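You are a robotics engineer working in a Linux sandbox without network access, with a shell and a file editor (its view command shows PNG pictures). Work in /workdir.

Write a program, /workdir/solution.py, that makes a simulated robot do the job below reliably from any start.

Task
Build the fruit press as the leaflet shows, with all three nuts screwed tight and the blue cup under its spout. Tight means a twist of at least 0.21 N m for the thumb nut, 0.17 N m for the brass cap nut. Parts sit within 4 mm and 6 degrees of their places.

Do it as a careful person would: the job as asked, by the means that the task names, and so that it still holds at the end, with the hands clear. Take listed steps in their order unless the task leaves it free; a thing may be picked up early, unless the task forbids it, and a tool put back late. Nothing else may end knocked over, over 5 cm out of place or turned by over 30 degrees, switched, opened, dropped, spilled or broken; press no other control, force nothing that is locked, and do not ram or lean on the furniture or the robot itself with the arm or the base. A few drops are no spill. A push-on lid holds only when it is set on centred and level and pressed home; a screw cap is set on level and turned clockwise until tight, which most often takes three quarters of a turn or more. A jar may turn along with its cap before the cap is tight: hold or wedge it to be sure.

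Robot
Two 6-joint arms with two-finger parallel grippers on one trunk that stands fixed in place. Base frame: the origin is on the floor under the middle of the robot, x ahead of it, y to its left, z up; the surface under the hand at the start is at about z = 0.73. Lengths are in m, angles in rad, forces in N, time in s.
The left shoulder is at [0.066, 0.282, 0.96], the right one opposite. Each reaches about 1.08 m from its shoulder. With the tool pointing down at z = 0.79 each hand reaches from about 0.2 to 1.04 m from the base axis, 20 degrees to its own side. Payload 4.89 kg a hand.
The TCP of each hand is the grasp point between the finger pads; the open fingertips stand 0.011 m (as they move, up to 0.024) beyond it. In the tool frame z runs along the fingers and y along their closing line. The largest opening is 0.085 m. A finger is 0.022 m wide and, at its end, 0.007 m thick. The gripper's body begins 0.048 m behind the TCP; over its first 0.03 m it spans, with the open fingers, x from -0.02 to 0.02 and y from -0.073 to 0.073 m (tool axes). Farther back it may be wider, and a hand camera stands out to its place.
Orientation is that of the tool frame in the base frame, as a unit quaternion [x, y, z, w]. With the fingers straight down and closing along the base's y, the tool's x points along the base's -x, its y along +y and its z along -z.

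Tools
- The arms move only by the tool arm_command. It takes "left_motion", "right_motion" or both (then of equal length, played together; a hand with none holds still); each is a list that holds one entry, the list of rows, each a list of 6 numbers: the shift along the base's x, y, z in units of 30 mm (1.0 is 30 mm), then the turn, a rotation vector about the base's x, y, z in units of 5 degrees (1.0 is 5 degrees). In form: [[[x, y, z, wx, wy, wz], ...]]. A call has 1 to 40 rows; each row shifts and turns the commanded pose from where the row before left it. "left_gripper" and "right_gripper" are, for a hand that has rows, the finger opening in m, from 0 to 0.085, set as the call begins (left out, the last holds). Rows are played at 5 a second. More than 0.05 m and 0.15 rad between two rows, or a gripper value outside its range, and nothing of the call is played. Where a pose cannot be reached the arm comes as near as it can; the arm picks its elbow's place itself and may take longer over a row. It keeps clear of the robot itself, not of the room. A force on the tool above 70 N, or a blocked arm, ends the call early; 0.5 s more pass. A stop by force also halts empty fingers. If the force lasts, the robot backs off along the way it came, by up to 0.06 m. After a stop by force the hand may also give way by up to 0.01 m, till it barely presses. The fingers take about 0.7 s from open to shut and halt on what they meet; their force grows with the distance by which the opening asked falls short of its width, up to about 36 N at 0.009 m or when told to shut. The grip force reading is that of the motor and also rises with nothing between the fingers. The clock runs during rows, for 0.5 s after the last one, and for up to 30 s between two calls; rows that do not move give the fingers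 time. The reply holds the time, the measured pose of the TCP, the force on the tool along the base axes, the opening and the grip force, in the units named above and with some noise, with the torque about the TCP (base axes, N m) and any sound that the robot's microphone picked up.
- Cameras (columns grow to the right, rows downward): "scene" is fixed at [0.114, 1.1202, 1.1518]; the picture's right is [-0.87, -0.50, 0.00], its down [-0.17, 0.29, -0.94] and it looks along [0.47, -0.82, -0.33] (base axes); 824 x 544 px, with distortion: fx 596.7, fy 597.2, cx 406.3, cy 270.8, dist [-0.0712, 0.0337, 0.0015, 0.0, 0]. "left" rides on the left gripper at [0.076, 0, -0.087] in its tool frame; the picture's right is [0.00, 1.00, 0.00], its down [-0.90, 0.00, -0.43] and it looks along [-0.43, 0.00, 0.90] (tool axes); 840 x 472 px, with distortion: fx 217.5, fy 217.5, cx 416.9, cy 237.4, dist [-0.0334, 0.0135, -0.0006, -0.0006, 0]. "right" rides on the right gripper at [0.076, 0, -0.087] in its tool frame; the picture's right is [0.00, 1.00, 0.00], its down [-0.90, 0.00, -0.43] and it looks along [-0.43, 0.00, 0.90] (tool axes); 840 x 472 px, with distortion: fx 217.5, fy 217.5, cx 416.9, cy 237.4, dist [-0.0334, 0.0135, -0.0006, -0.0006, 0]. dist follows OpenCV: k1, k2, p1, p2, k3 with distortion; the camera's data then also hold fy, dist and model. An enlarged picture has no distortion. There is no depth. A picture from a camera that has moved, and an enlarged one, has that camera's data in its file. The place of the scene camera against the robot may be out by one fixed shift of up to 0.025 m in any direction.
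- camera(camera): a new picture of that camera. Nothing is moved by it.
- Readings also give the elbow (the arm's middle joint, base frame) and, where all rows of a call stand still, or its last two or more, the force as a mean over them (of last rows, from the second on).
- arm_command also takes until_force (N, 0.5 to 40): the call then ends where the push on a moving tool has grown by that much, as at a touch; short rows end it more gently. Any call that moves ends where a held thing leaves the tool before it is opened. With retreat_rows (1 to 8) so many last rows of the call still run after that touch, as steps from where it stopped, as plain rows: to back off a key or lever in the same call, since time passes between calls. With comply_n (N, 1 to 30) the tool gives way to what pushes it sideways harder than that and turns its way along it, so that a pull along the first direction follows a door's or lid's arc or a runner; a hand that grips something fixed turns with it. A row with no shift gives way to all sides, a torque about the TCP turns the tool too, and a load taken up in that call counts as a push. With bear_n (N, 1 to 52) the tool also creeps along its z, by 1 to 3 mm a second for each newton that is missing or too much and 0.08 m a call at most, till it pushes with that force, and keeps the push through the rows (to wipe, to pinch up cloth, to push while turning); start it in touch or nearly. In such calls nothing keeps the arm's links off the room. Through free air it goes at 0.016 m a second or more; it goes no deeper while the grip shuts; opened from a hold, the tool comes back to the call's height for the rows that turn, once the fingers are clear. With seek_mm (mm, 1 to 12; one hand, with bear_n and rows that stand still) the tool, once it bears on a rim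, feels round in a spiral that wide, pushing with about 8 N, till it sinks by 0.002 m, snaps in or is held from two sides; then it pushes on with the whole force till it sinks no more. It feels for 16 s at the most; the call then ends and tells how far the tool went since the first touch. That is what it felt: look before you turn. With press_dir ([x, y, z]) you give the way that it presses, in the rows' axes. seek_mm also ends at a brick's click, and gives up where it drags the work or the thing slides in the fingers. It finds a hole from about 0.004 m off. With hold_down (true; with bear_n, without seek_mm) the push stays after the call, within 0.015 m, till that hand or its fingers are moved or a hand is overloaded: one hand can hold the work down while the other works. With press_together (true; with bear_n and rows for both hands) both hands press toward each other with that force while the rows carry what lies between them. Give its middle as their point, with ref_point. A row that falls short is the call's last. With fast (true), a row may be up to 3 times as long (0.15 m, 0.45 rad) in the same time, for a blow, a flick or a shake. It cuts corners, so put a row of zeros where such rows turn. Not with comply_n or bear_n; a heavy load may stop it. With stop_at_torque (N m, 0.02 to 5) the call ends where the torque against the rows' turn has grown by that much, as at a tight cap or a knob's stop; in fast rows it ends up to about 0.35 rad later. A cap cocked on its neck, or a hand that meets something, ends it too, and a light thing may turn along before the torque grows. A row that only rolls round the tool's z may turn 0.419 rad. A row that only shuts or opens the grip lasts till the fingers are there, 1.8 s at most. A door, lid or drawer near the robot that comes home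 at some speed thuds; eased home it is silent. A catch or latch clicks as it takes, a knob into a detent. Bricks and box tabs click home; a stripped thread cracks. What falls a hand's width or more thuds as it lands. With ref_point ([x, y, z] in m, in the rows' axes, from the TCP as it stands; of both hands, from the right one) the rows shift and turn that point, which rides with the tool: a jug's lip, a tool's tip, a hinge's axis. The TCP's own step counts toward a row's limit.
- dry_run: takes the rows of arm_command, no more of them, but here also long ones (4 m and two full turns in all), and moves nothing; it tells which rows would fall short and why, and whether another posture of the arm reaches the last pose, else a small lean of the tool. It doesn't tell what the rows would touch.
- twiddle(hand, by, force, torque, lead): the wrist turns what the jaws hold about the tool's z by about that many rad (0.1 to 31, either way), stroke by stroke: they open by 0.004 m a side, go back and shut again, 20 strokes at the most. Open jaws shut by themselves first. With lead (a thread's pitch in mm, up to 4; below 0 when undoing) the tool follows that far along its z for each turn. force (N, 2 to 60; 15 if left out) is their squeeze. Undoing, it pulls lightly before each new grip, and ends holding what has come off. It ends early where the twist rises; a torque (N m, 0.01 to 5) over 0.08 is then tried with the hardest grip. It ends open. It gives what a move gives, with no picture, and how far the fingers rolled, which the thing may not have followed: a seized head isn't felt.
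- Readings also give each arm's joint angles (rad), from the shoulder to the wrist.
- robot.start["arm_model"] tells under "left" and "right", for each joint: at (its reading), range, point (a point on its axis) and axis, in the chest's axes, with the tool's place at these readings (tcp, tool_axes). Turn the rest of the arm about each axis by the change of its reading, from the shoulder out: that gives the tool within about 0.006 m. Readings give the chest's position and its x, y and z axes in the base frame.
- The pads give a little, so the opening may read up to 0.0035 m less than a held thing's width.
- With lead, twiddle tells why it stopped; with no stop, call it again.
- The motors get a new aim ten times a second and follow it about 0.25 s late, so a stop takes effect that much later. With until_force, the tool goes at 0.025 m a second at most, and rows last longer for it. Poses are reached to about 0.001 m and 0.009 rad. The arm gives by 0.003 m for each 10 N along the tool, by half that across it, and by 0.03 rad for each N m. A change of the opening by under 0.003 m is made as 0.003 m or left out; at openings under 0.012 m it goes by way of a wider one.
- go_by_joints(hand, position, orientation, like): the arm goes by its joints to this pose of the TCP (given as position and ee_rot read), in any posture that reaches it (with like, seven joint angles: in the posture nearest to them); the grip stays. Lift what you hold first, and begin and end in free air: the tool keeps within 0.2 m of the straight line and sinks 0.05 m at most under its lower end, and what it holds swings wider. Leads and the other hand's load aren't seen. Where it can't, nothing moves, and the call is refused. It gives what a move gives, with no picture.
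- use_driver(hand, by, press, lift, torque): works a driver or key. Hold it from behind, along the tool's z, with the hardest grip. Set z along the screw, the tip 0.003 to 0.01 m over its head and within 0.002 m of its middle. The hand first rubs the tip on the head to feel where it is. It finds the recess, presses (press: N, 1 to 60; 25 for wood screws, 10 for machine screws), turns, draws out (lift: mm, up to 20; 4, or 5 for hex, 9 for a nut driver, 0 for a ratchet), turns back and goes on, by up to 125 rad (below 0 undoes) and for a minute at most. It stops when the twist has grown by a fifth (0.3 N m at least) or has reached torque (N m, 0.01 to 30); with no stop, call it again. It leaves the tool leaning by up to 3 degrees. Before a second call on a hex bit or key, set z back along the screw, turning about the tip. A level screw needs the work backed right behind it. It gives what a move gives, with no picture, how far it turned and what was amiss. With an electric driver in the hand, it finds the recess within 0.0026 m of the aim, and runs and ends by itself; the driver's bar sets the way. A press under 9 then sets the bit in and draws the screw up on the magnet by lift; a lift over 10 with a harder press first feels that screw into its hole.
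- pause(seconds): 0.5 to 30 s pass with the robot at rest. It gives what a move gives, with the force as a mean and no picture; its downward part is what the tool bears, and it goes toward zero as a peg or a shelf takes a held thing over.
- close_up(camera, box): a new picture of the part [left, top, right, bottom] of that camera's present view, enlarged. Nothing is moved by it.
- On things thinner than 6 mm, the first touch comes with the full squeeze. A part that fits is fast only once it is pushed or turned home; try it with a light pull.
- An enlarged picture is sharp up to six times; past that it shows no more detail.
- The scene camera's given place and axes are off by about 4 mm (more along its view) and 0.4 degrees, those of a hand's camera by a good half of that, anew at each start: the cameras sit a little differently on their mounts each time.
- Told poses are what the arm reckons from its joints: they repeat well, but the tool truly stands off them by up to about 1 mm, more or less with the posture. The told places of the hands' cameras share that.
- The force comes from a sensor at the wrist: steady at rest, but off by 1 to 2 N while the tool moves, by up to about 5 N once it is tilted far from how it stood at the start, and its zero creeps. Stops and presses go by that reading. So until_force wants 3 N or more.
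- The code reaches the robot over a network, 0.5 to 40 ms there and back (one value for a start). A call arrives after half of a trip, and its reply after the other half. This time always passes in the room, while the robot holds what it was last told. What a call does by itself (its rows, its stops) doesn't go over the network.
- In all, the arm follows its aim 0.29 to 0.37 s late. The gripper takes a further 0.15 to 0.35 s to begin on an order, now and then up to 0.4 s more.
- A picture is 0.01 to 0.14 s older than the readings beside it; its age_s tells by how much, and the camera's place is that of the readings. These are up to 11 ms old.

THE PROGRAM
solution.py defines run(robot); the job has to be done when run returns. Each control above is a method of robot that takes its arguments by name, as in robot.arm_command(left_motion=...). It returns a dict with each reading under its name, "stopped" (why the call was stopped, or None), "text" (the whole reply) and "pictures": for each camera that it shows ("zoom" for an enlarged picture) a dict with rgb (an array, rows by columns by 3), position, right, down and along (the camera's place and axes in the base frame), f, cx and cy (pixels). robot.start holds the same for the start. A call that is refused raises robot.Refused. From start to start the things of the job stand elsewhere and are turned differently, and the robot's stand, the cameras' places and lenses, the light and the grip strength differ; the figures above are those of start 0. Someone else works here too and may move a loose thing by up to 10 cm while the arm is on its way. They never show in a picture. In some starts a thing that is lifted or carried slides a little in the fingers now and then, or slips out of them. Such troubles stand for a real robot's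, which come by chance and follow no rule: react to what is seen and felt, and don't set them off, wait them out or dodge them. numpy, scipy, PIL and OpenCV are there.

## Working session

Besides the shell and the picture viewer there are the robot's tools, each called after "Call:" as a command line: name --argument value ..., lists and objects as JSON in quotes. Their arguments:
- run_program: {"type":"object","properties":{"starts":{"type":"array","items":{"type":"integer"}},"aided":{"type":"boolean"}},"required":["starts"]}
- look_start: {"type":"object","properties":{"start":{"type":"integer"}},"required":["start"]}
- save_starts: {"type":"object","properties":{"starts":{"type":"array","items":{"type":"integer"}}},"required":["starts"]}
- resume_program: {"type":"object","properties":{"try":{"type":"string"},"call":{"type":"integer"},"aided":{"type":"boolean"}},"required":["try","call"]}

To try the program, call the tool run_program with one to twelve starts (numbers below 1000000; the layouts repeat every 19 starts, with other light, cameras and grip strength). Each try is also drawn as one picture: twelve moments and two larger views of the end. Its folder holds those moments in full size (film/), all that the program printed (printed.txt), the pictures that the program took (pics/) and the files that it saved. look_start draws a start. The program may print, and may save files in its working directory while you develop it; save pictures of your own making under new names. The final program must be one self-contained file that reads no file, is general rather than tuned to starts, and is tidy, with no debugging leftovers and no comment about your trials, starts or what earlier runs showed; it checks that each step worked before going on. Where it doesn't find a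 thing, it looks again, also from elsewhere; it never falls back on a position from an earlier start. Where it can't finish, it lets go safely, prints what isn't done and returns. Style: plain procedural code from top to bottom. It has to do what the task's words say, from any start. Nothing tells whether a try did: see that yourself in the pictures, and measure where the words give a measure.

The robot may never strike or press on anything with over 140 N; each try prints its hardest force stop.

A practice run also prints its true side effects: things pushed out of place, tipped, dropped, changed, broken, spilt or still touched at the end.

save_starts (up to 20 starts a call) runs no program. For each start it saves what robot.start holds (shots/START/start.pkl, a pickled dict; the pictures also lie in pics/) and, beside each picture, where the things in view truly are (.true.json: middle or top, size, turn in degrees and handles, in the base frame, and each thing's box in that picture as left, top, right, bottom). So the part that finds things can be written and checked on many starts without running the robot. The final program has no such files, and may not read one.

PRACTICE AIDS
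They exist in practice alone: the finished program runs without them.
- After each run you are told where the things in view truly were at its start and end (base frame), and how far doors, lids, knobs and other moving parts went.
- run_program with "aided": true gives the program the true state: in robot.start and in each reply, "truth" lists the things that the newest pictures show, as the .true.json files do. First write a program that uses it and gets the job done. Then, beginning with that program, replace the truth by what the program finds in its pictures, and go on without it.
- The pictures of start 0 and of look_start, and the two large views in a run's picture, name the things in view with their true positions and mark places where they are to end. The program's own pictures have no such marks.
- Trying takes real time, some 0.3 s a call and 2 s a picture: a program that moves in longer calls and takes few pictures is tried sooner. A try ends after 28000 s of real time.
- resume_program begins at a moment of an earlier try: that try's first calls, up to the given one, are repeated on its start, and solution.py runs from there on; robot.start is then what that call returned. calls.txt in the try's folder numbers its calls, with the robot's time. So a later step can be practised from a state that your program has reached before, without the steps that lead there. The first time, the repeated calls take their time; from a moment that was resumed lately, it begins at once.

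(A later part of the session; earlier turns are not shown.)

```bash
cd /workdir; cat src/50_find.py src/57_recover.py
```

```text
# ---------------------------------------------------------------- finding the parts

ROUGH = (0.006, 0.006, 0, 0, 0, 0.1)
UPRIGHT = (0.004, 0.004, 0.003, 0, 0, 0.08)
FREE = (0.004, 0.004, 0.003, 0.05, 0.05, 0.08)
SURE, FOUND, LIKELY = 0.45, 0.35, 0.2
STATIONS = [(x, y) for x in (0, 0.18, -0.14) for y in (0.3, 0, -0.3, 0.5, -0.5)]


def hand_near(spot):
    return min(HANDS, key=lambda hand: norm(spot - BASE[hand][:2]))


def lies_low(name, T):
    """Whether the part is lower than the underside of the stand's plate."""
    return corners_of(name, T)[:, 2].max() < STATE["table"] + UNDERSIDE / 1000


def vacant(name, T):
    """Whether a part at this pose would stand clear of all the known ones; a fallen one may lie under the press."""
    if kind_of(name) == "tray":
        return all(apart(T, WORLD[other]) > 0.3 for other in WORLD if kind_of(other) == "tray")
    corners = corners_of(name, T)
    points = (corners + corners.mean(0)) / 2
    heights = height_map(0, name, "leaflet", ground=name in LOST and lies_low(name, T))
    return (heights[cells(points)] > points[:, 2] + 0.003).mean() < 0.3


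def sighting(view, name, spot, radius):
    """How convincing the best match for the part in this view is, and its pose."""
    model, others = model_of(name), scenery(name)
    best = (0.0, None)
    foot = STATE["table"] + (0 if kind_of(name) in ("stand", "tray") else TRAY_TOP)
    for T, value in search(view, model, spot, radius, foot, 3 if model["symmetry"] == 1 else 6):
        if value * 0.85 > best[0] and vacant(name, T):
            T = likeliest([view], model, T, nearby(model), others)
            if model["symmetry"] == 1:
                T = likeliest([view], model, T, turns(180), others)
            T, quality = fit([view], model, T, ROUGH, (0.005, 0.003, 0.0015, 0.001), others)
            shown = len(visible_edges(view, model, T, others)) / (len(visible_edges(view, model, T, ())) + 1e-6)
            if value * quality * shown > best[0] and vacant(name, T):
                best = (value * quality * shown, T)
    return best


def find(name, spots, seen=()):
    """Looks for a part in the views already taken, then from above one spot after the other."""
    WORLD.pop(name, None)
    best = (0.0, None)
    for k, (view, spot) in enumerate(list(seen) + [(None, spot) for spot in spots]):
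        if best[0] > SURE or (best[0] > LIKELY and k >= max(len(seen), 2)):
            break
        try:
            view = view or look_over(hand_near(spot), spot, 0.19, yaw=0.6 * (-1) ** k)
        except Setback:
            continue
        best = max(best, sighting(view, name, spot, 0.24), key=lambda match: match[0])
    if best[0] < LIKELY:
        raise Setback(f"the {kind_of(name)} is nowhere to be seen")
    WORLD[name] = best[1]


def credit(views, name, T):
    """How far a pose can be believed: the part has room and support, is mostly in sight and has its own colour."""
    model = model_of(name)
    inside = apply(T, model["points"] - 0.0012 * (model["n1"] + model["n2"]))
    support = height_map(0.004, name, "leaflet")[cells(inside)].max()
    if not (STATE["table"] - 0.003 < corners_of(name, T)[:, 2].min() < support + 0.016 and vacant(name, T)):
        return 0.0
    colours, whole = [0.0], 0
    for view in views:
        uv = pixels(view, camera_of(view), inside[visible_edges(view, model, T, scenery(name))]).round().astype(int)
        column, row = np.clip(uv, 0, np.subtract(view["rgb"].shape[1::-1], 1)).T
        colours += list(coloured(view["rgb"] * BALANCE[view["hand"]], model["colour"])[row, column])
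        whole += outer_edges(model, apply(inv(T), camera_of(view)[:3, 3])).sum()
    return min(1, np.mean(colours) / 0.6) * min(1, len(colours) / whole / 0.7)


def poses_about(name, T):
    """The part's resting poses, turned every way, with its middle where the pose T has it."""
    middle = model_of(name)["points"].mean(0)
    poses = [turn @ rest for rest in rests_of(name) for turn in turns(18 if abs(rest[2, 2]) < 0.99 else 1)]
    return [frame(apply(T, middle) - apply(pose, middle)) @ pose for pose in poses]


def leaders(views, name, fits):
    """(value, pose) of the best three fits that differ, best first."""
    best = []
    for value, T in sorted(((quality * credit(views, name, T), T) for T, quality in fits), key=lambda m: -m[0]):
        if len(best) < 3 and all(norm((T - other)[:3, 2:] * (1, 60)) > 0.5 for _, other in best):
            best.append((value, T))
    return best


def identify(views, name, places, guesses=()):
    """The leading poses of a part that lies any way up at one of these places (middle, radius, foot)."""
    model, others = model_of(name), scenery(name)
    views, middle = [without_known(view, others) for view in views], model["corners"].mean(0)
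    matches = [match for view, rest, (spot, radius, foot) in product(views, rests_of(name), places)
               for match in search(view, model, spot, radius, STATE["table"] + foot, 8, rest)]
    guesses, seeds = list(guesses) + [T for T, _ in sorted(matches, key=lambda match: -match[1])], []
    for T in guesses:
        if len(seeds) < 30 and all(norm((T - seed)[:3] @ np.r_[middle, 1]) + 0.03 * norm((T - seed)[:3, 2]) > 0.012
                                   for seed in seeds):
            seeds.append(T)
    fits = [tumble(views, model, T, others) for T in seeds]
    fits += [polish(views, model, T, others, [0]) for T in guesses[:250]]
    fits += [polish(views, model, pose, others, [0]) for _, T in leaders(views, name, fits)[:2]
             for pose in poses_about(name, T)]
    fits = [polish(views, model, T, others, (0.7, 0.4)) for _, T in leaders(views, name, fits)]
    return leaders(views, name, fits)


def views_of(spot, radius, height, foot=0.0, out=0.0):
    """Three pictures of a spot from different places: round about it, or so far out from the press as to see under it."""
    asides, yaw = ((0, 0), (-0.03, 0.09), (-0.03, -0.09)), 0.0
    if out:
        away = np.arctan2(*(spot - WORLD["stand"][:2, 3])[::-1])
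        asides = apply(frame(yaw=away), [(out - 0.06, 0, 0), (out, 0.07, 0), (out, -0.07, 0)])[:, :2]
        yaw = wrap(away + np.pi / 2, np.pi)
    return [look_over(hand_near(spot), spot, radius, height, yaw, aside, foot) for aside in asides]


def look_for(name, spot, under):
    """The best match (value, pose) round the spot, or under the press there, after a second look from close by."""
    corners, stand = model_of(name)["corners"], WORLD.get("stand", np.eye(4))
    size = norm(corners - corners.mean(0), axis=1).max()
    views = views_of(spot, 0.11, 0.14, out=0.21) if under else views_of(spot, 0.17, 0.3)
    places = [(spot, 0.15, TRAY_TOP)]
    if not under and norm(spot - stand[:2, 3]) < 0.2:
        places += [(stand[:2, 3], 0.12, PLATE_TOP / 1000)]
        places += [(stand[:2, 3], 0.07, WORLD[other][2, 3] + model_of(other)["level"] - STATE["table"])
                   for other in ("floor", "hoop") if other in BUILT]
    rough = [T for value, T in identify(views, name, places) if value > LIKELY]
    keep("wide" + name, views, [(model_of(name), T) for T in rough[:1]], scenery(name))
    if not rough:
        return 0.0, None
    middle = apply(rough[0], corners.mean(0))[:2]
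    foot = max(0, apply(rough[0], corners)[:, 2].min() - STATE["table"])
    gap = outside(middle[None], corners_of("stand", stand))[0]
    out = min(0.21, 0.12 - 2 * min(gap, 0)) if gap < 0.035 and lies_low(name, rough[0]) else 0
    views = views_of(middle, size + 0.01, 0.1 + size, foot, out)
    matches = identify(views, name, [(middle, 0.02, foot)], rough)
    keep("close" + name, views, [(model_of(name), matches[0][1])], scenery(name))
    note("  identified", name, *["%.2f t%.0f" % (q, np.degrees(tilt_of(T))) for q, T in matches[:6]], (middle, foot, rough, views))
    return matches[0]


def recover(name, near):
    """Finds a part that has fallen or been moved, at one spot after the other. A stave needs the best evidence."""
    spots = [near + 0.22 * np.array([0.87 * i, j + i % 2 / 2]) for i in range(-2, 3) for j in range(-3, 4)]
    spots = [(spot, False) for spot in sorted(spots, key=lambda spot: norm(spot - near))[:19]
             if norm(spot - near) < 0.01 or 0.25 < spot[0] < 0.95]
    if name != "stand" and any(lies_low(name, frame((0, 0, STATE["table"])) @ rest) for rest in rests_of(name)):
        edges = apply(WORLD["stand"], [(0.09, 0, 0), (-0.09, 0, 0), (0, 0.05, 0), (0, -0.05, 0)])[:, :2]
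        spots[4:4] = [(spot, True) for spot in sorted(edges, key=lambda spot: norm(spot - near))]
    best, enough = (0.0, None), SURE if kind_of(name) == "stave" else FOUND
    for k, (spot, under) in enumerate(spots):
        try:
            best = max(best, look_for(name, spot, under), key=lambda match: match[0])
        except Setback as setback:
            print(f"Setback: {setback}.")
        if best[0] > (SURE if k < 3 else enough):
            WORLD[name] = best[1]
            return
    raise Setback(f"the {kind_of(name)} is nowhere to be seen")


def stations():
    return [WORLD["stand"][:2, 3] + offset for offset in STATIONS]


def calibrate(hand, name, spots):
    """Views a level thing from above the spots with the wrist rolled, and fits the camera's mount to it."""
    take_turn(hand)
    model = model_of(name)
    for _ in range(3):
        groups = []
        for spot, roll in spots:
            point = apply(WORLD[name], np.divide(spot, 1000))
            travel(hand, pointing_down(hand, point + (0, 0, 0.06), roll), 0.06)
            groups.append([look(hand, around(point - (0, 0, 0.05), 0.014, 0.05)), look_at(hand, name, WORLD[name])])
        MOUNT[hand] = np.eye(4)
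        start = frame(np.r_[WORLD[name][:2, 3], STATE["table"] + TRAY_TOP * (name != "stand")], yaw_of(WORLD[name]))
        views = sum(groups, [])
        (T,), _ = fit_all(views, [(model, start)], (0.01, 0.01, 0, 0, 0, 0.05), FAR, mount=hand)
        if min(score(group, model, T) for group in groups) > 0.4:
            WORLD[name] = T
            return views
        MOUNT[hand] = np.eye(4)
        find(name, [WORLD[name][:2, 3]])
    raise Setback(f"the {hand} camera could not be calibrated")


def find_stand():
    """Finds the stand, feels its height, calibrates the left camera on it and tells which side has the gap."""
    middle = np.array([0.55, 0.15])
    value, T = max((sighting(LENS[hand], "stand", middle, 0.4) for hand in HANDS), key=lambda match: match[0])
    if value > SURE:
        WORLD["stand"] = T
    else:
        find("stand", [middle + offset for offset in STATIONS])
    take_turn("left")
    across = wrap(yaw_of(WORLD["stand"]) + np.pi / 2, np.pi)
    travel("left", frame(apply(WORLD["stand"], (0, 0, PLATE_TOP / 1000 + 0.045)), across) @ DOWN, 0)
    if not feel_down("left", 0.05):
        raise Setback("the stand's plate was not felt")
    STATE["table"] = tool("left")[2, 3] - fingertip(0) - PLATE_TOP / 1000
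    STATE["squeeze"] = 1.22 * READINGS["left_gripper_force"]
    rise("left", 0.02)
    views = calibrate("left", "stand", [((x, 0, STUD_TOP), roll) for x, roll in (
        (POST_X, -2.3), (POST_X, -0.7), (POST_X, 0.9), (-POST_X, 2.3), (-POST_X, 0))])
    WORLD["stand"] = max((WORLD["stand"] @ frame(yaw=a) for a in (0, np.pi)), key=lambda T: score(views, RING_BACK, T))


def survey():
    """Finds every part, and calibrates the right camera on the staves."""
    for hand in HANDS:
        if tool(hand)[2, 3] < STATE["table"] + 0.25:
            rise(hand, STATE["table"] + 0.3 - tool(hand)[2, 3])
    WORLD.clear()
    find_stand()
    left, middle, right = stations()[:3]
    seen = [(look_over("left", spot, 0.19), spot) for spot in (middle, left)][::-1]
    seen.append((look_over("right", right, 0.19), right))
    for name in ("cup", "floor", "hoop", "pan", "plunger"):
        find(name, stations(), seen)
    behind = max(corners_of(name, WORLD[name])[:, 0].max() for name in WORLD if name != "stand")
    WORLD["leaflet"] = frame((behind + 0.04, left[1], STATE["table"]))
    for name in ("rack", "crossbar"):
        find(name, stations(), seen[::-1])
    calibrate("right", "rack", [((0, 35, 88), -2.2), ((0, 35, 88), 0), ((0, -35, 88), 2.2), ((56, -35, 88), 0.8)])
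    rack = WORLD.pop("rack")
    for k, (x, y) in enumerate(RACK):
        WORLD[f"stave {k}"] = WORLD[f"holder {k}"] = rack @ frame((x / 1000, y / 1000, 0))
    for name in ("crossbar", "handwheel", "cap nut", "thumb nut 0", "thumb nut 1"):
        find(name, stations(), seen[::-1])
    HOME.update((name, T) for name, T in WORLD.items() if name != "leaflet")
    find("tray 0", stations(), seen)
    find("tray 1", stations(), seen[::-1])


# ---------------------------------------------------------------- making room and mending mishaps

def bare_level(view, spot, radius):
    """The height of the spot over the table if it is all table or all tray within radius, else None."""
    rgb, x, y, _ = top_view(view, spot, STATE["table"], radius, 0.002)
    wood = coloured(rgb, "wood")[np.hypot(x - spot[0], y - spot[1]) < radius].mean()
    return 0.0 if wood > 0.98 else TRAY_TOP if wood < 0.02 else None


def room_at(name, points, height=0.04):
    """How far these points are from the things other than the part that stand higher than this."""
    low = np.uint8(height_map(0, name) < STATE["table"] + height)
    return cv2.distanceTransform(low, cv2.DIST_L2, 5)[cells(points)] * MAP_CELL


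def free_spot(name, spacing, way_to):
    """What way_to gives for a frame at an open spot near the part, and the height of that spot over the table."""
    radius = max(0.03, np.ptp(model_of(name)["corners"], axis=0).max() / 2)
    spots = np.array(list(product(np.arange(0.3, 1.0, spacing), np.arange(-0.6, 0.95, spacing))))
    spots = spots[outside(spots, np.vstack([corners_of(other, T) for other, T in HOME.items()])) < 0.015]
    for other, T in WORLD.items():
        spots = spots[outside(spots, corners_of(other, T)) > radius + 0.008]
    costs = 0.2 * norm(spots - WORLD[name][:2, 3], axis=1) - np.minimum(room_at(name, spots), 0.15)
    middle = view = None
    for share, spot in product((1, 0.7), spots[np.argsort(costs)]):
        if middle is not None and norm(spot - middle) < 0.09 and bare_level(view, spot, share * radius) is None:
            continue
        way = way_to(frame(np.r_[spot, STATE["table"]]))
        if way:
            if middle is None or norm(spot - middle) > 0.09:
                middle, view = spot, look_over(hand_near(spot), spot, 0.19)
            level = bare_level(view, spot, share * radius)
            note("  spot", spot, level)
            if level is not None:
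                return way, level
    raise Setback(f"there is no free spot for the {kind_of(name)}")


def set_down(hand, T):
    """Sets the held part on the table or a tray, in the pose T."""
    carry(hand, shifted(T, dz=0.045))
    lower(hand, T, 0.02)
    let_go(hand)


def move_aside(name, spacing, way_to):
    """Takes the part, draws it out from under the press if it lies there, and sets it down at a free spot."""
    (hand, source, grip, goal), level = free_spot(name, spacing, way_to)
    note("== move", name, hand, "call", _N[0], np.degrees([tilt_of(source), tilt_of(goal), np.pi - tilt_of(source @ grip), np.pi - tilt_of(goal @ grip)]), goal[:3, 3])
    pick(hand, name, source, grip)
    rise(hand, 0.028, 0.008)
    points = apply(AIM[hand] @ HELD[hand][1], model_of(name)["points"])
    away = (AIM[hand] - WORLD["stand"])[:3, 3] * (1, 1, 0) / apart(AIM[hand], WORLD["stand"])
    if points[:, 2].max() < STATE["table"] + 0.06:
        depth = outside(points[:, :2], corners_of("stand", WORLD["stand"])).min()
        glide(hand, shifted(AIM[hand], *away * max(0, 0.01 - 1.4 * depth)), 0.006)
    set_down(hand, shifted(goal, dz=level))


def way_by(holds, name, goals):
    """The first of the holds (hand, pose, grip) that brings the part to one of the goals, with that goal."""
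    for hand, source, grip in holds:
        way = plan(hand, name, source, goals, 0.02, [grip])
        if way:
            return hand, way[1], grip, goals[way[3]]
    return None


def hand_over(name, goals, entry):
    """Has one hand set the part down where the other can take it on to one of the goals."""
    for giver, taker in (HANDS, HANDS[::-1]):
        if any(ranked(taker, name, goals, grip, entry + 0.025) for grip in grips_of(name)):
            if plan(giver, name, WORLD[name], equal_poses(name, WORLD[name]), 0.02):
                break
    else:
        raise Setback(f"neither hand can bring the {kind_of(name)} to its place")

    def way_to(spot):
        above = spot[:3, 3] + (0, 0, 0.18)
        return (all(arm_points(hand, pointing_down(hand, above)) is not None for hand in HANDS)
                and plan(taker, name, spot, goals, entry)
                and way_by([(giver, WORLD[name], grip) for grip in grips_of(name)], name, equal_poses(name, spot)))

    move_aside(name, 0.015, way_to)


def holds_of(name, T):
    """Each (hand, pose, grip) by which a fallen part at T can be taken, the firmest first."""
    ends = [T, T @ at(z=88) @ DOWN] if kind_of(name) == "stave" else [T]
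    return [(hand, pose, grip) for inset in (8, 5.5, 3.5, 2) for grip in cross_grips(name, inset) for pose in ends
            for hand in HANDS if ranked(hand, name, equal_poses(name, pose), grip, hover_height(name))]


def push_out(name):
    """Pushes a part that is hemmed in to a more open place, with the shut fingers."""
    points = apply(WORLD[name], model_of(name)["points"])
    foot = np.r_[points.mean(0)[:2], points[:, 2].min()]
    hand = hand_near(foot[:2])
    rgb, x, y, _ = top_view(look_over(hand, foot[:2], 0.16, 0.28), foot, foot[2], 0.16, MAP_CELL)
    other = (cv2.medianBlur(coloured(rgb, "wood").astype(np.float32), 5) > 0.5) != (foot[2] < STATE["table"] + 0.003)
    rims = np.c_[x[other], y[other]]
    heights, with_part = height_map(0.002, name).copy(), height_map(0.002)
    np.maximum.at(heights, cells(rims[outside(rims, points) > 0.006]), foot[2] + 0.008)
    shifts = [turn[:3, 0] * length for turn in turns(24) for length in (0.02, 0.035, 0.05, 0.07, 0.1, 0.14)]
    leans = [twist((0, 0, 0, a, b, 0)) for a, b in sorted(product((0, 0.3, -0.3, 0.55, -0.55), repeat=2), key=norm)]
    ends = np.vstack([points + shift for shift in shifts])
    room = np.minimum(room_at(name, ends), 0.08) + 2 * np.minimum(room_at(name, ends, 0.01), 0.04)
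    gains = room.reshape(len(shifts), -1).mean(1) - 0.15 * norm(shifts, axis=1)
    for shift in (shifts[k] for k in np.argsort(gains)[::-1]):
        if max((heights[cells(points + s * shift)] > foot[2] + 0.004).mean() for s in np.linspace(0.2, 1, 13)) > 0.02:
            continue
        back = shift / norm(shift) * -0.002
        behind = next(foot + k * back for k in range(99) if outside((foot + k * back)[None, :2], points) > 0.016)
        for lean, turn in product(leans, turns(4)):
            T = frame(behind, np.arctan2(shift[1], shift[0])) @ lean @ turn @ frame((0, 0, fingertip(0))) @ DOWN
            T = shifted(T, dz=foot[2] + 0.002 - apply(T, hand_points(0))[:, 2].min())
            if (headroom(hand, T, 0, with_part) > 0
                    and all(headroom(hand, shifted(T, *s * shift), 0, heights) > 0 for s in (0, 0.4, 0.7, 1.1))):
                note("== push", name, hand, "call", _N[0], shift * 1000, np.degrees(np.pi - tilt_of(T)))
                travel(hand, shifted(T, dz=0.03), 0)
                if not feel_down(hand, 0.03):
                    glide(hand, shifted(T, *(shift - 3 * back)), 0.004, until_force=6)
                rise(hand, 0.03, 0.01)
                return
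    raise Setback(f"there is no room to take up the fallen {kind_of(name)}")


def set_upright(name):
    """Stands a fallen part up, with the hand slanted one way to take it and the other way to set it down.

    A squat part may be let go a little short of upright. Where one move won't do, the part is first laid on its side
    in a place from which it will."""
    holds, short = holds_of(name, WORLD[name]), 0 if kind_of(name) == "stave" else 18

    def poses(spot, tilt):
        return [spot @ turn @ rest for rest in resting(name, tilt) for turn in turns(12)]

    def way_to(spot):
        if all(arm_points(hand, pointing_down(hand, spot[:3, 3] + (0, 0, 0.1))) is None for hand, _, _ in holds):
            return None
        side, upright = FALLS[kind_of(name)][0], poses(spot, short)
        ways = (way_by(holds, name, [goal]) for goal in poses(spot, side + short * (tilt_of(WORLD[name]) > 2.4)))
        return way_by(holds, name, upright) or next(
            (way for way in ways if way and way_by(holds_of(name, way[3]), name, upright)), None)

    if holds:
        move_aside(name, 0.05, way_to)
    else:
        push_out(name)
    lose(name)
    tidy_up()


def clear_cup_place():
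    """Drags the stand back by its ring if a tray reaches into the place where the cup has to stand."""
    for _ in range(3):
        place = WORLD["stand"] @ at(y=-CUP_OUT)
        view = look_over("left", place[:2, 3], 0.07, 0.27)
        rgb, x, y, _ = top_view(view, place[:2, 3], STATE["table"] + TRAY_TOP, 0.05, 0.001)
        tray = cv2.medianBlur(coloured(rgb, "grey").astype(np.float32), 5) > 0.6
        across, back, _ = apply(inv(place), np.c_[x[tray], y[tray], x[tray]]).T
        inside = (np.hypot(across, back) < 0.0275) & (back < 0)
        keep("room", [view], [(model_of("cup"), place)])
        depth = (back[inside] + np.sqrt(0.0275 ** 2 - across[inside] ** 2)).max(initial=0)
        if depth < 0.001:
            return
        note("  tray reaches in by", depth * 1000)
        way = plan("left", "stand", WORLD["stand"], [WORLD["stand"]], 0.1)
        if not way:
            break
        pick("left", "stand", *way[1:3])
        glide("left", shifted(AIM["left"], *place[:2, 1] * (depth + 0.009)), 0.003)
        let_go("left")
        measure("left", "stand", WORLD["stand"], viewpoints("left", "stand", AIM["left"])[::-1])
        WORLD["stand"] = frame(np.r_[WORLD["stand"][:2, 3], STATE["table"]], yaw_of(WORLD["stand"]))
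    raise Setback("the cup's place could not be cleared")


def put_back(hand):
    """Sets the held part down where it last stood."""
    name = HELD[hand][0]
    homes = equal_poses(name, HOME[name])
    options = ranked(hand, name, homes, inv(HELD[hand][1]), 0.05)
    if not options:
        raise Setback(f"the {kind_of(name)} cannot be put back")
    set_down(hand, homes[options[0][1]])


def put_down_here(hand):
    if feel_down(hand, 0.19, 6) or feel_down(hand, 0.19, 6):
        let_go(hand)


def tidy_up():
    """Empties the hands and finds what has gone missing."""
    for hand in list(HELD):
        put_back(hand)
    for name, spot in list(LOST.items()):
        recover(name, spot)
        note("  found again", name, WORLD[name][:3, 3] * 1000, np.degrees(tilt_of(WORLD[name])))
        del LOST[name]
```

```bash
cd /workdir; cat src/55_handle.py
```

```text
# ---------------------------------------------------------------- taking parts and setting them down

# kind: the grip's offset along the part's y, the fingertips' height, the opening, the width (mm), the turn (degrees)
GRIPS = {
    "stand": (82, 71.5, 26, 8.3, 0),
    "cup": (0, 36, 76, 57, 0),
    "pan": (75.4, 5.5, 16, 5.7, 0),
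    "floor": (-57.6, 15.2, 11, 5.7, 0),
    "stave": (0, 66, 22, 9, 0),
    "hoop": (52.7, 10, 26, 17.3, 0),
    "plunger": (0, 68, 48, 32, 0),
    "crossbar": (0, 74, 26, 10.6, 45),
    "thumb nut": (0, 6, 44, 29.8, 0),
    "handwheel": (0, 3.5, 46, 34.7, 45),
    "cap nut": (0, 4, 39, 24.8, 0),
}
# kind: the height (mm) on its axis at which a fallen part is taken, and the opening and width for closing along its x
ACROSS = {"cup": (44, 76, 57), "stave": (76, 34, 24), "plunger": (62, 48, 32), "crossbar": (43, 34, 14.4),
          "thumb nut": (13.5, 44, 29.8), "cap nut": (8.5, 39, 24.8)}
LET_GO_ABOVE = {"pan": 0.005, "hoop": 0.005}  # a finger meets the stand's ring or a stave before the part is down
STOPS_ABOVE = {"pan": 0.005, "stave": 0.004, "hoop": 0.011, "thumb nut": 0.007, "handwheel": 0.001, "cap nut": 0.005}
NEARLY = 3.5  # up to this misfit a part is corrected where it is
THREADS = {"thumb nut": (1.25, 0.30), "cap nut": (1.0, 0.25)}  # pitch (mm) and tightening torque (N m)


def widths_of(name, grip=DOWN):
    """The opening for reaching round the part, and its width in the grip."""
    kind = kind_of(name)
    if kind == "stave" and grip[2, 2] > -0.95:
        return np.ptp(STAVE @ grip[:3, 1]) / 1000 + np.array([0.007, 0])
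    return np.divide(ACROSS[kind][1:] if kind in ACROSS and abs(grip[0, 1]) > 0.9 else GRIPS[kind][2:4], 1000)


def grips_of(name):
    """The tool's poses for the grip, in the part's frame.

    The pan is taken between two of its lugs. A finger gets only 6 mm into a slot of the floor; leaning outward puts
    the other one lower on the wall, by as much as lets the squeeze balance the floor's weight. The crossbar is taken
    by the square on its screw. On flat faces the hand may slant, to add to its reach or to keep off a post."""
    y, tip, _, width, turn = GRIPS[kind_of(name)]
    lean = np.clip((165 / STATE["squeeze"] - 3) / 17, 0.07, 0.24) if name == "floor" else 0
    slants = {"crossbar": (0, 0.26, -0.26), "stave": (0, 0.2, -0.2)}.get(kind_of(name), (0,))
    return [at(degrees=bearing) @ at(0, y, tip - 14.5 * lean) @ twist((0, 0, 0, lean, 0, 0))
            @ at(0, 0, 11 * abs(slant), turn + flip) @ twist((0, 0, 0, 0, slant, 0))
            @ at(z=1000 * fingertip(width / 1000)) @ DOWN
            for bearing in {"pan": (-36, 36), "crossbar": (0, 90)}.get(name, (0,))
            for flip in (0, 180) for slant in slants]


def cross_grip(name, inset, turn, height, slant, side, flip):
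    """A grip that is slanted against the part's axis, which passes by inset (mm) inside a corner of the pads."""
    grip = at(z=height, degrees=turn) @ twist((0, 0, 0, 0, np.radians(slant), 0))
    return grip @ at(side * (11 - inset), 0, 1000 * fingertip(widths_of(name, grip @ DOWN)[1]) - inset, flip) @ DOWN


def cross_grips(name):
    """Grips for a fallen part, the firmest first."""
    stave = kind_of(name) == "stave"
    slants = (45, 55, 35, 25, 65, 90, 115, 125, 135, 145, 155)
    return [cross_grip(name, *choice) for choice in product(
        (8, 5.5, 3.5, 2), (90, 0) if stave else (90,), [ACROSS[kind_of(name)][0]], slants, (1, -1), (0, 180))]


def odd_grips(name):
    """A scatter of grips for a stave in a tight place: anywhere along it, shallow, or askew to its faces."""
    dice = STATE["dice"]
    for _ in range(6000):
        turn, half_width, half_depth, play_in = ((90, 4.5, 12, 40), (0, 12, 4.5, 15))[dice.random() < 0.7]
        skew, slant, overlap = dice.triangular(-play_in, 0, play_in), dice.uniform(25, 155), dice.uniform(4, 9)
        (c, c_slant), (s, s_slant) = np.abs([f(np.radians([skew, slant])) for f in (np.cos, np.sin)])
        inset = (overlap - half_depth * c + half_width * s) / (c_slant + s_slant)
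        yield cross_grip(name, inset, turn + skew, dice.uniform(44, 83), slant, dice.choice((1, -1)),
                         dice.choice((0, 180)))


def equal_turns(name):
    return turns(1 if name == "stand" else model_of(name)["symmetry"] or 24)


def equal_poses(name, T):
    return [T @ turn for turn in equal_turns(name)]


def hover_height(name):
    """How far above its grip the hand waits while it looks."""
    return model_of(name)["corners"][:, 2].max() - GRIPS[kind_of(name)][1] / 1000 + 0.022


def raised(T):
    return bool(T[2, 3] > STATE["table"] + 0.05)


def fallen(name):
    return kind_of(name) in ACROSS and tilt_of(WORLD[name]) > 0.5


def in_press(name, T):
    """Whether the pose is at or just over one of the part's places in the press."""
    places = [WORLD[support] @ place for kind, support, place, _, _ in leaflet_steps()
              if kind == kind_of(name) and support in WORLD]
    return raised(T) and any(tilt_of(T) < 0.3 and apart(T, P) < 0.012 and T[2, 3] < P[2, 3] + 0.04 for P in places)


def grip_pose(name, T, grip):
    return shifted(T @ grip, dz=LET_GO_ABOVE[name]) if name in LET_GO_ABOVE and in_press(name, T) else T @ grip


def backed(goal, T, distance):
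    """The tool's pose on its way in to the goal: along the axis of a part at T, or from above if that lies down."""
    return shifted(goal, *distance * (T[:3, 2] if 0.06 < tilt_of(T) < 0.7 else np.array([0, 0, 1])))


def ranked(hand, name, poses, grip, lift):
    """(cost, index) of the part's poses at which this grip has room, the easiest first."""
    wide, narrow = widths_of(name, grip)
    without = [name] + list(BUILT) * in_press(name, poses[0])
    options = []
    for k, pose in enumerate(poses):
        T, bottom = grip_pose(name, pose, grip), corners_of(name, pose)[:, 2].min()
        if T[2, 2] > -0.45 or apply(T, hand_points(round(narrow * 1000)))[:, 2].min() < bottom + 0.0007:
            continue
        if arm_points(hand, shifted(T, dz=lift), 0.01) is None:
            continue
        if headroom(hand, T, wide, height_map(STATE["margin"], *without)) < 0:
            continue
        if tilt_of(pose) < 0.15 or headroom(hand, T, 0, height_map(0, *without)) > -0.002:
            tight = [headroom(hand, T, wide, height_map(margin, *without)) < 0 for margin in (0.005, 0.012)]
            lean, roll = posture(hand, T)
            stretched = arm_points(hand, shifted(T, dz=lift), 0.03) is None
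            cost = abs(roll - STATE["roll"]) + 12 * norm(lean) + 3 * tight[0] + 1.5 * tight[1] + 4 * stretched
            options.append((cost, k))
    return sorted(options)


def plan(hand, name, start, goals, entry, grips=None):
    """The easiest way for this hand from start to one of the goals: (cost, pose, grip, the goal's index) or None."""
    sources = equal_poses(name, start)
    ways = []
    for grip in grips or grips_of(name):
        picks = ranked(hand, name, sources, grip, hover_height(name))
        places = ranked(hand, name, goals, grip, entry + 0.025) if picks else []
        ways += [(a + b, sources[i], grip, j) for a, i in picks[:2] for b, j in places[:2]]
    for cost, source, grip, j in sorted(ways, key=lambda way: way[0]):
        if route(hand, shifted(source @ grip, dz=0.03), shifted(goals[j] @ grip, dz=entry + 0.025),
                 widths_of(name, grip)[1], (name, inv(grip)), margins=(0.018,)):
            return cost, source, grip, j
    return None


def viewpoints(hand, name, hover):
    """A pose beside the hover, if there is room for one, and the hover itself."""
    heights, width = height_map(0.015), widths_of(name)[0]
    for T in [shifted(hover @ frame((0, y, 0)), dz=dz) for dz in (0.05, 0.1, 0.15, 0.02) for y in (0.07, -0.07)]:
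        if headroom(hand, T, width, heights) > 0.015 and arm_points(hand, T, 0.012) is not None:
            if route(hand, hover, T, width, margins=(0.018,)):
                return [T, hover]
    return [hover]


def refit(views, model, T, slack, others):
    """The fit from T or, if that is clearly better, from the likeliest pose near it; and its score."""
    close = fit(views, model, T, slack, NEAR, others)
    wide = fit(views, model, likeliest(views, model, T, nearby(model), others), slack, FAR, others)
    return wide if wide[1] > close[1] + 0.04 else close


def relocate(name, T):
    """Records a part's new pose, and takes along what is built on it."""
    move = T @ inv(WORLD[name])
    WORLD[name] = T
    for other, support in BUILT.items():
        if support == name and other != "cup":
            relocate(other, move @ WORLD[other])


def lose(name):
    """Marks a part as one that has to be looked for anew."""
    LOST[name] = apply(WORLD.pop(name), model_of(name)["corners"].mean(0))[:2]


def measure(hand, name, T, stops):
    """Views the part, thought to be at T, from these stops, and records its pose; it is lost if it is not there."""
    model, others = model_of(name), scenery(name)
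    views = []
    for stop in stops:
        if norm(stop - AIM[hand]) > 0.01:
            travel(hand, stop)
        views.append(look_at(hand, name, T))
    found, quality = refit(views, model, T, FREE, others)
    if raised(T) and quality < SURE:
        askew = tumble(views, model, T, others)
        found, quality = askew if askew[1] > quality + 0.08 else (found, quality)
    note("  measured", name, _mm(T, found), quality, "z", (found[2, 3] - STATE["table"]) * 1000)
    if tilt_of(found) * model["corners"][:, 0].max() < 0.001:
        found, quality = fit(views, model, frame(found[:3, 3], yaw_of(found)), UPRIGHT, NEAR[1:], others)
        note("  levelled", _mm(T, found), quality)
    keep("m" + name, views, [(model, found)], others)
    if quality < FOUND or score(views[-1:], model, found, others) < 0.8 * FOUND:
        lose(name)
        raise Setback(f"the {kind_of(name)} is not where it should be")
    WORLD[name] = found
    return found


def grasp(hand, name, goal):
    """Goes down round the part to the tool pose goal, and takes hold of it."""
    T = WORLD[name]
    wide, narrow = widths_of(name, inv(T) @ goal)
    glide(hand, backed(goal, T, hover_height(name) - 0.017))
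    deeper, pace = (0.001, 0.0012) if name == "floor" else (0.0, 0.004)
    glide(hand, backed(goal, T, -deeper), pace, until_force=4)
    note("  at grip", _mm(goal, tool(hand)))
    if tool(hand)[2, 3] > goal[2, 3] + 0.003:
        glide(hand, backed(goal, T, hover_height(name)))
        raise Setback(f"the fingers did not get round the {kind_of(name)}")
    set_fingers(hand, squeezed(name))
    if abs(opening(hand) - narrow + 0.001) > 0.0035:
        set_fingers(hand, wide)
        glide(hand, backed(goal, T, hover_height(name)), 0.01)
        raise Setback(f"the fingers did not close well on the {kind_of(name)}")
    HELD[hand] = (name, frame((inv(tool(hand)) @ goal)[:3, 3] * (1, 0, 1)) @ inv(goal) @ WORLD.pop(name))


def pick(hand, name, source, grip):
    """Looks at the part once more and takes hold of it."""
    take_turn(hand)
    stops = viewpoints(hand, name, backed(source @ grip, source, hover_height(name)))
    travel(hand, stops[0], widths_of(name, grip)[0])
    T = measure(hand, name, source, stops)
    if not ranked(hand, name, [T], grip, 0.02):
        raise Setback(f"the {kind_of(name)} needs another grip")
    if not raised(T) and tilt_of(T) < 0.1:
        HOME[name] = T
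    grasp(hand, name, grip_pose(name, T, grip))


def measure_hold(hand):
    """Finds anew how the part sits in the fingers, where it may have slid or sagged."""
    name, hold = HELD[hand]
    model, before, others = model_of(name), tool(hand) @ hold, scenery()
    views = [look(hand, np.vstack([apply(shifted(before, dz=dz), model["corners"]) for dz in (0, -0.008)]))]
    pinch = inv(hold) @ frame((0, 0, 0.015))
    sag = 0.06 * (GRIPS[kind_of(name)][0] != 0)
    slack = (0.001, 0.001, 0.003, sag, 0.05, 0.04 * (kind_of(name) != "stave"))
    slides = [pinch @ twist((0, 0, dz, rx, ry, 0)) @ inv(pinch) for dz in np.arange(-2, 13) * 0.001
              for rx in np.unique(np.arange(-7, 8) * sag / 2) for ry in np.arange(-4, 5) * 0.035]
    fits = [fit(views, model, before, np.minimum(slack, [0.0005] * 3 + [0.005] * 3), NEAR[1:], others, pinch),
            fit(views, model, before, slack, NEAR, others, pinch),
            fit(views, model, likeliest(views, model, before, slides, others, 0.0007), slack, NEAR, others, pinch)]
    T = fits[np.argmax([quality - doubt for (_, quality), doubt in zip(fits, (0, 0.04, 0.08))])][0]
    note("  hold", _mm(before, T), *[q for _, q in fits])
    HELD[hand] = (name, inv(tool(hand)) @ T)
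    keep("hold" + name, views, [(model, tool(hand) @ HELD[hand][1])], others)


def carry(hand, T):
    """Brings the held part to this pose and sees how it sits in the fingers there."""
    travel(hand, T @ inv(HELD[hand][1]))
    measure_hold(hand)


def lower(hand, T, entry):
    """Lowers the held part to the pose T till it bears; tells how far above T it has stopped."""
    name, hold = HELD[hand]
    goal = T @ inv(hold)
    mouth = WORLD["hoop"] if name == "plunger" and raised(T) else T
    for height in (entry + 0.012, entry + 0.004):
        if tool(hand)[2, 3] > goal[2, 3] + height:
            glide(hand, shifted(goal, *(mouth - T)[:2, 3], height))
    glide(hand, shifted(goal, dz=-0.006), 0.003, until_force=10 if raised(T) and name != "hoop" else 4)
    note("  down", _mm(goal, tool(hand)))
    return tool(hand)[2, 3] - goal[2, 3]


def let_go(hand):
    name, hold = HELD.pop(hand)
    WORLD[name] = tool(hand) @ hold
    set_fingers(hand, widths_of(name, inv(hold))[0])
    rise(hand, hover_height(name), 0.01)


def sight_support(hand, support, place):
    """Finds anew where the support is, while the held part hangs over its place on it."""
    name, hold = HELD[hand]
    corners = model_of(name)["corners"]
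    foot = apply(WORLD[support] @ place, corners[corners[:, 2] < 0.025])
    views = [look_at(hand, support, WORLD[support]),
             look(hand, np.vstack([foot + offset for offset in rod(0.02, -0.01, 0.01, sides=4)]))]
    model, others = model_of(support), scenery(support) + [(model_of(name), tool(hand) @ hold)]
    T, quality = refit(views, model, WORLD[support], (0.002, 0.002, 0, 0, 0, 0.01), others)
    note("  support", support, _mm(WORLD[support], T), quality)
    keep("set" + name, views, [(model, T), others[-1]], others[:-1])
    if quality < 0.8 * FOUND:
        raise Setback(f"the {support} is not where it should be")
    relocate(support, T)


def set_on(hand, support, place, entry):
    """Lowers the held part to its place, which is given in the support's frame."""
    name = HELD[hand][0]
    for x, y in ((0, 0), (0, 0), (1, 0), (-1, 0), (0, 1), (0, -1)):
        carry(hand, shifted(WORLD[support] @ place, dz=entry + 0.025))
        if name != "cup":
            sight_support(hand, support, place)
        if lower(hand, WORLD[support] @ place @ at(x, y), entry) < STOPS_ABOVE.get(kind_of(name), 0) + 0.0025:
            return
    raise Setback(f"the {kind_of(name)} does not go down to its place")


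def misfit(name, T, goal):
    """How far the part is off, as a share of what the task allows; a raised edge counts as well."""
    corners = model_of(name)["corners"]
    middle = (0, 0, corners[:, 2].max() / 2)
    lifted = (apply(T, corners) - apply(frame(goal[:3, 3], yaw_of(T)), corners))[:, 2].max()
    angle = norm(turn_between(T, goal)) if model_of(name)["symmetry"] else tilt_of(T)
    return max(norm(apply(T, middle) - apply(goal, middle)) / 0.004, angle / np.radians(6), lifted / 0.005)


def regrip(hand, name):
    """Takes a part that is nearly in place again, by its highest side; returns the turn by which it then counts."""
    T = WORLD[name]
    ways = [(cost - 1000 * (T @ turn @ grip)[2, 3], turn, grip) for grip in grips_of(name)
            for cost, k in ranked(hand, name, equal_poses(name, T), grip, 0.03)
            for turn in [equal_turns(name)[k]]]
    if not ways:
        raise Setback(f"the {kind_of(name)} cannot be taken again")
    _, turn, grip = min(ways, key=lambda way: way[0])
    target = grip_pose(name, T @ turn, grip)
    WORLD[name] = T @ turn
    travel(hand, shifted(target, dz=hover_height(name)), widths_of(name)[0])
    grasp(hand, name, target)
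    return turn


def nudge(hand, name, goal):
    """Sets a part right that is nearly in place."""
    yaw = yaw_of(goal if model_of(name)["symmetry"] else WORLD[name])
    turn = regrip(hand, name)
    goal = frame(goal[:3, 3], yaw) @ turn
    rise(hand, 0.002)
    glide(hand, shifted(goal @ inv(HELD[hand][1]), dz=0.002), 0.003, until_force=10)
    lower(hand, goal, 0.01)
    let_go(hand)
    WORLD[name] = WORLD[name] @ inv(turn)


def seat_hoop(hand, name, goal):
    """With the shut fingers, presses the hoop's highest side down or, once it is down, draws it over from within."""
    T, goal = WORLD[name], frame(goal[:3, 3], yaw_of(WORLD[name]))
    high = max((apply(turn, (0.05, 0, 0.02)) for turn in turns(36)), key=lambda spot: apply(T, spot)[2])
    toward = np.arctan2(*(goal - T)[1::-1, 3])
    if (apply(T, high) - apply(goal, high))[2] > 0.002:
        force, way = 30, [apply(T, high) + (0, 0, dz) for dz in (0.004, -0.0015)]
        way += [apply(goal, high) + (0, 0, dz) for dz in (-0.0015, -0.0135)]
    else:
        force, way = 8, apply(frame(goal[:3, 3], toward), [(0.022, 0, 0.015), (0.0356, 0, 0.015)])
    roll = wrap(toward - heading(hand, way[0]), np.pi)
    first = pointing_down(hand, way[0] + (0, 0, fingertip(0)), roll)
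    poses = [shifted(first, *(point - way[0])) for point in way]
    travel(hand, shifted(first, dz=0.03), 0)
    if not glide(hand, first, 0.004, until_force=6):
        rows = sum((rows_between(a, b, 0.0015) for a, b in zip([AIM[hand]] + poses[1:], poses[1:])), [])
        play(hand, rows + [STILL] * 3, until_force=force)
    note("  pressed", force, _mm(poses[-1], tool(hand)), READINGS[hand + "_wrist_force"])
    rise(hand, 0.045, 0.008)


def settle(hand, name, goal):
    """Looks how the part has come to rest, and corrects it until it sits well within what is allowed."""
    for allowed in (0.55, 0.6, 0.7, 0.8, 0.9):
        error = misfit(name, measure(hand, name, goal, viewpoints(hand, name, AIM[hand])[::-1]), goal)
        note("  misfit", name, error)
        if error < allowed:
            WORLD[name] = frame(np.r_[WORLD[name][:2, 3], goal[2, 3]], yaw_of(WORLD[name]))
            return
        if error > NEARLY or allowed == 0.9:
            break
        (seat_hoop if name == "hoop" else nudge)(hand, name, goal)
    raise Setback(f"the {kind_of(name)} has not come to rest in its place")


def twiddle(hand, pitch, torque):
    """Turns a nut on, or off with a pitch below 0, until something stops it; returns what did."""
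    for _ in range(5):
        stopped = call("twiddle", hand=hand, by=31 * np.sign(pitch), force=25, torque=torque, lead=pitch)["stopped"]
        AIM[hand] = tool(hand)
        if stopped:
            break
    return stopped or ""


def screw(hand, name, goal):
    """Turns the held nut down until it is tight on its seat; one that binds on the way is taken off again."""
    _, hold = HELD.pop(hand)
    pitch, torque = THREADS[kind_of(name)]
    for _ in range(3):
        tight = "torque asked" in twiddle(hand, pitch, torque)
        HELD[hand] = (name, hold)
        let_go(hand)
        T = measure(hand, name, WORLD[name], viewpoints(hand, name, AIM[hand])[::-1])
        note("  nut", tight, _mm(goal, T))
        seated = apart(T, goal) < 0.003 and T[2, 3] < goal[2, 3] + 0.002
        if tight and seated:
            return
        if apart(T, goal) > 0.003:
            break
        regrip(hand, name)
        _, hold = HELD.pop(hand)
        if tight:
            twiddle(hand, -pitch, 2 * torque)
            HELD[hand] = (name, hold)
            break
    raise Setback(f"the {kind_of(name)} has not come down tight on its seat")
```

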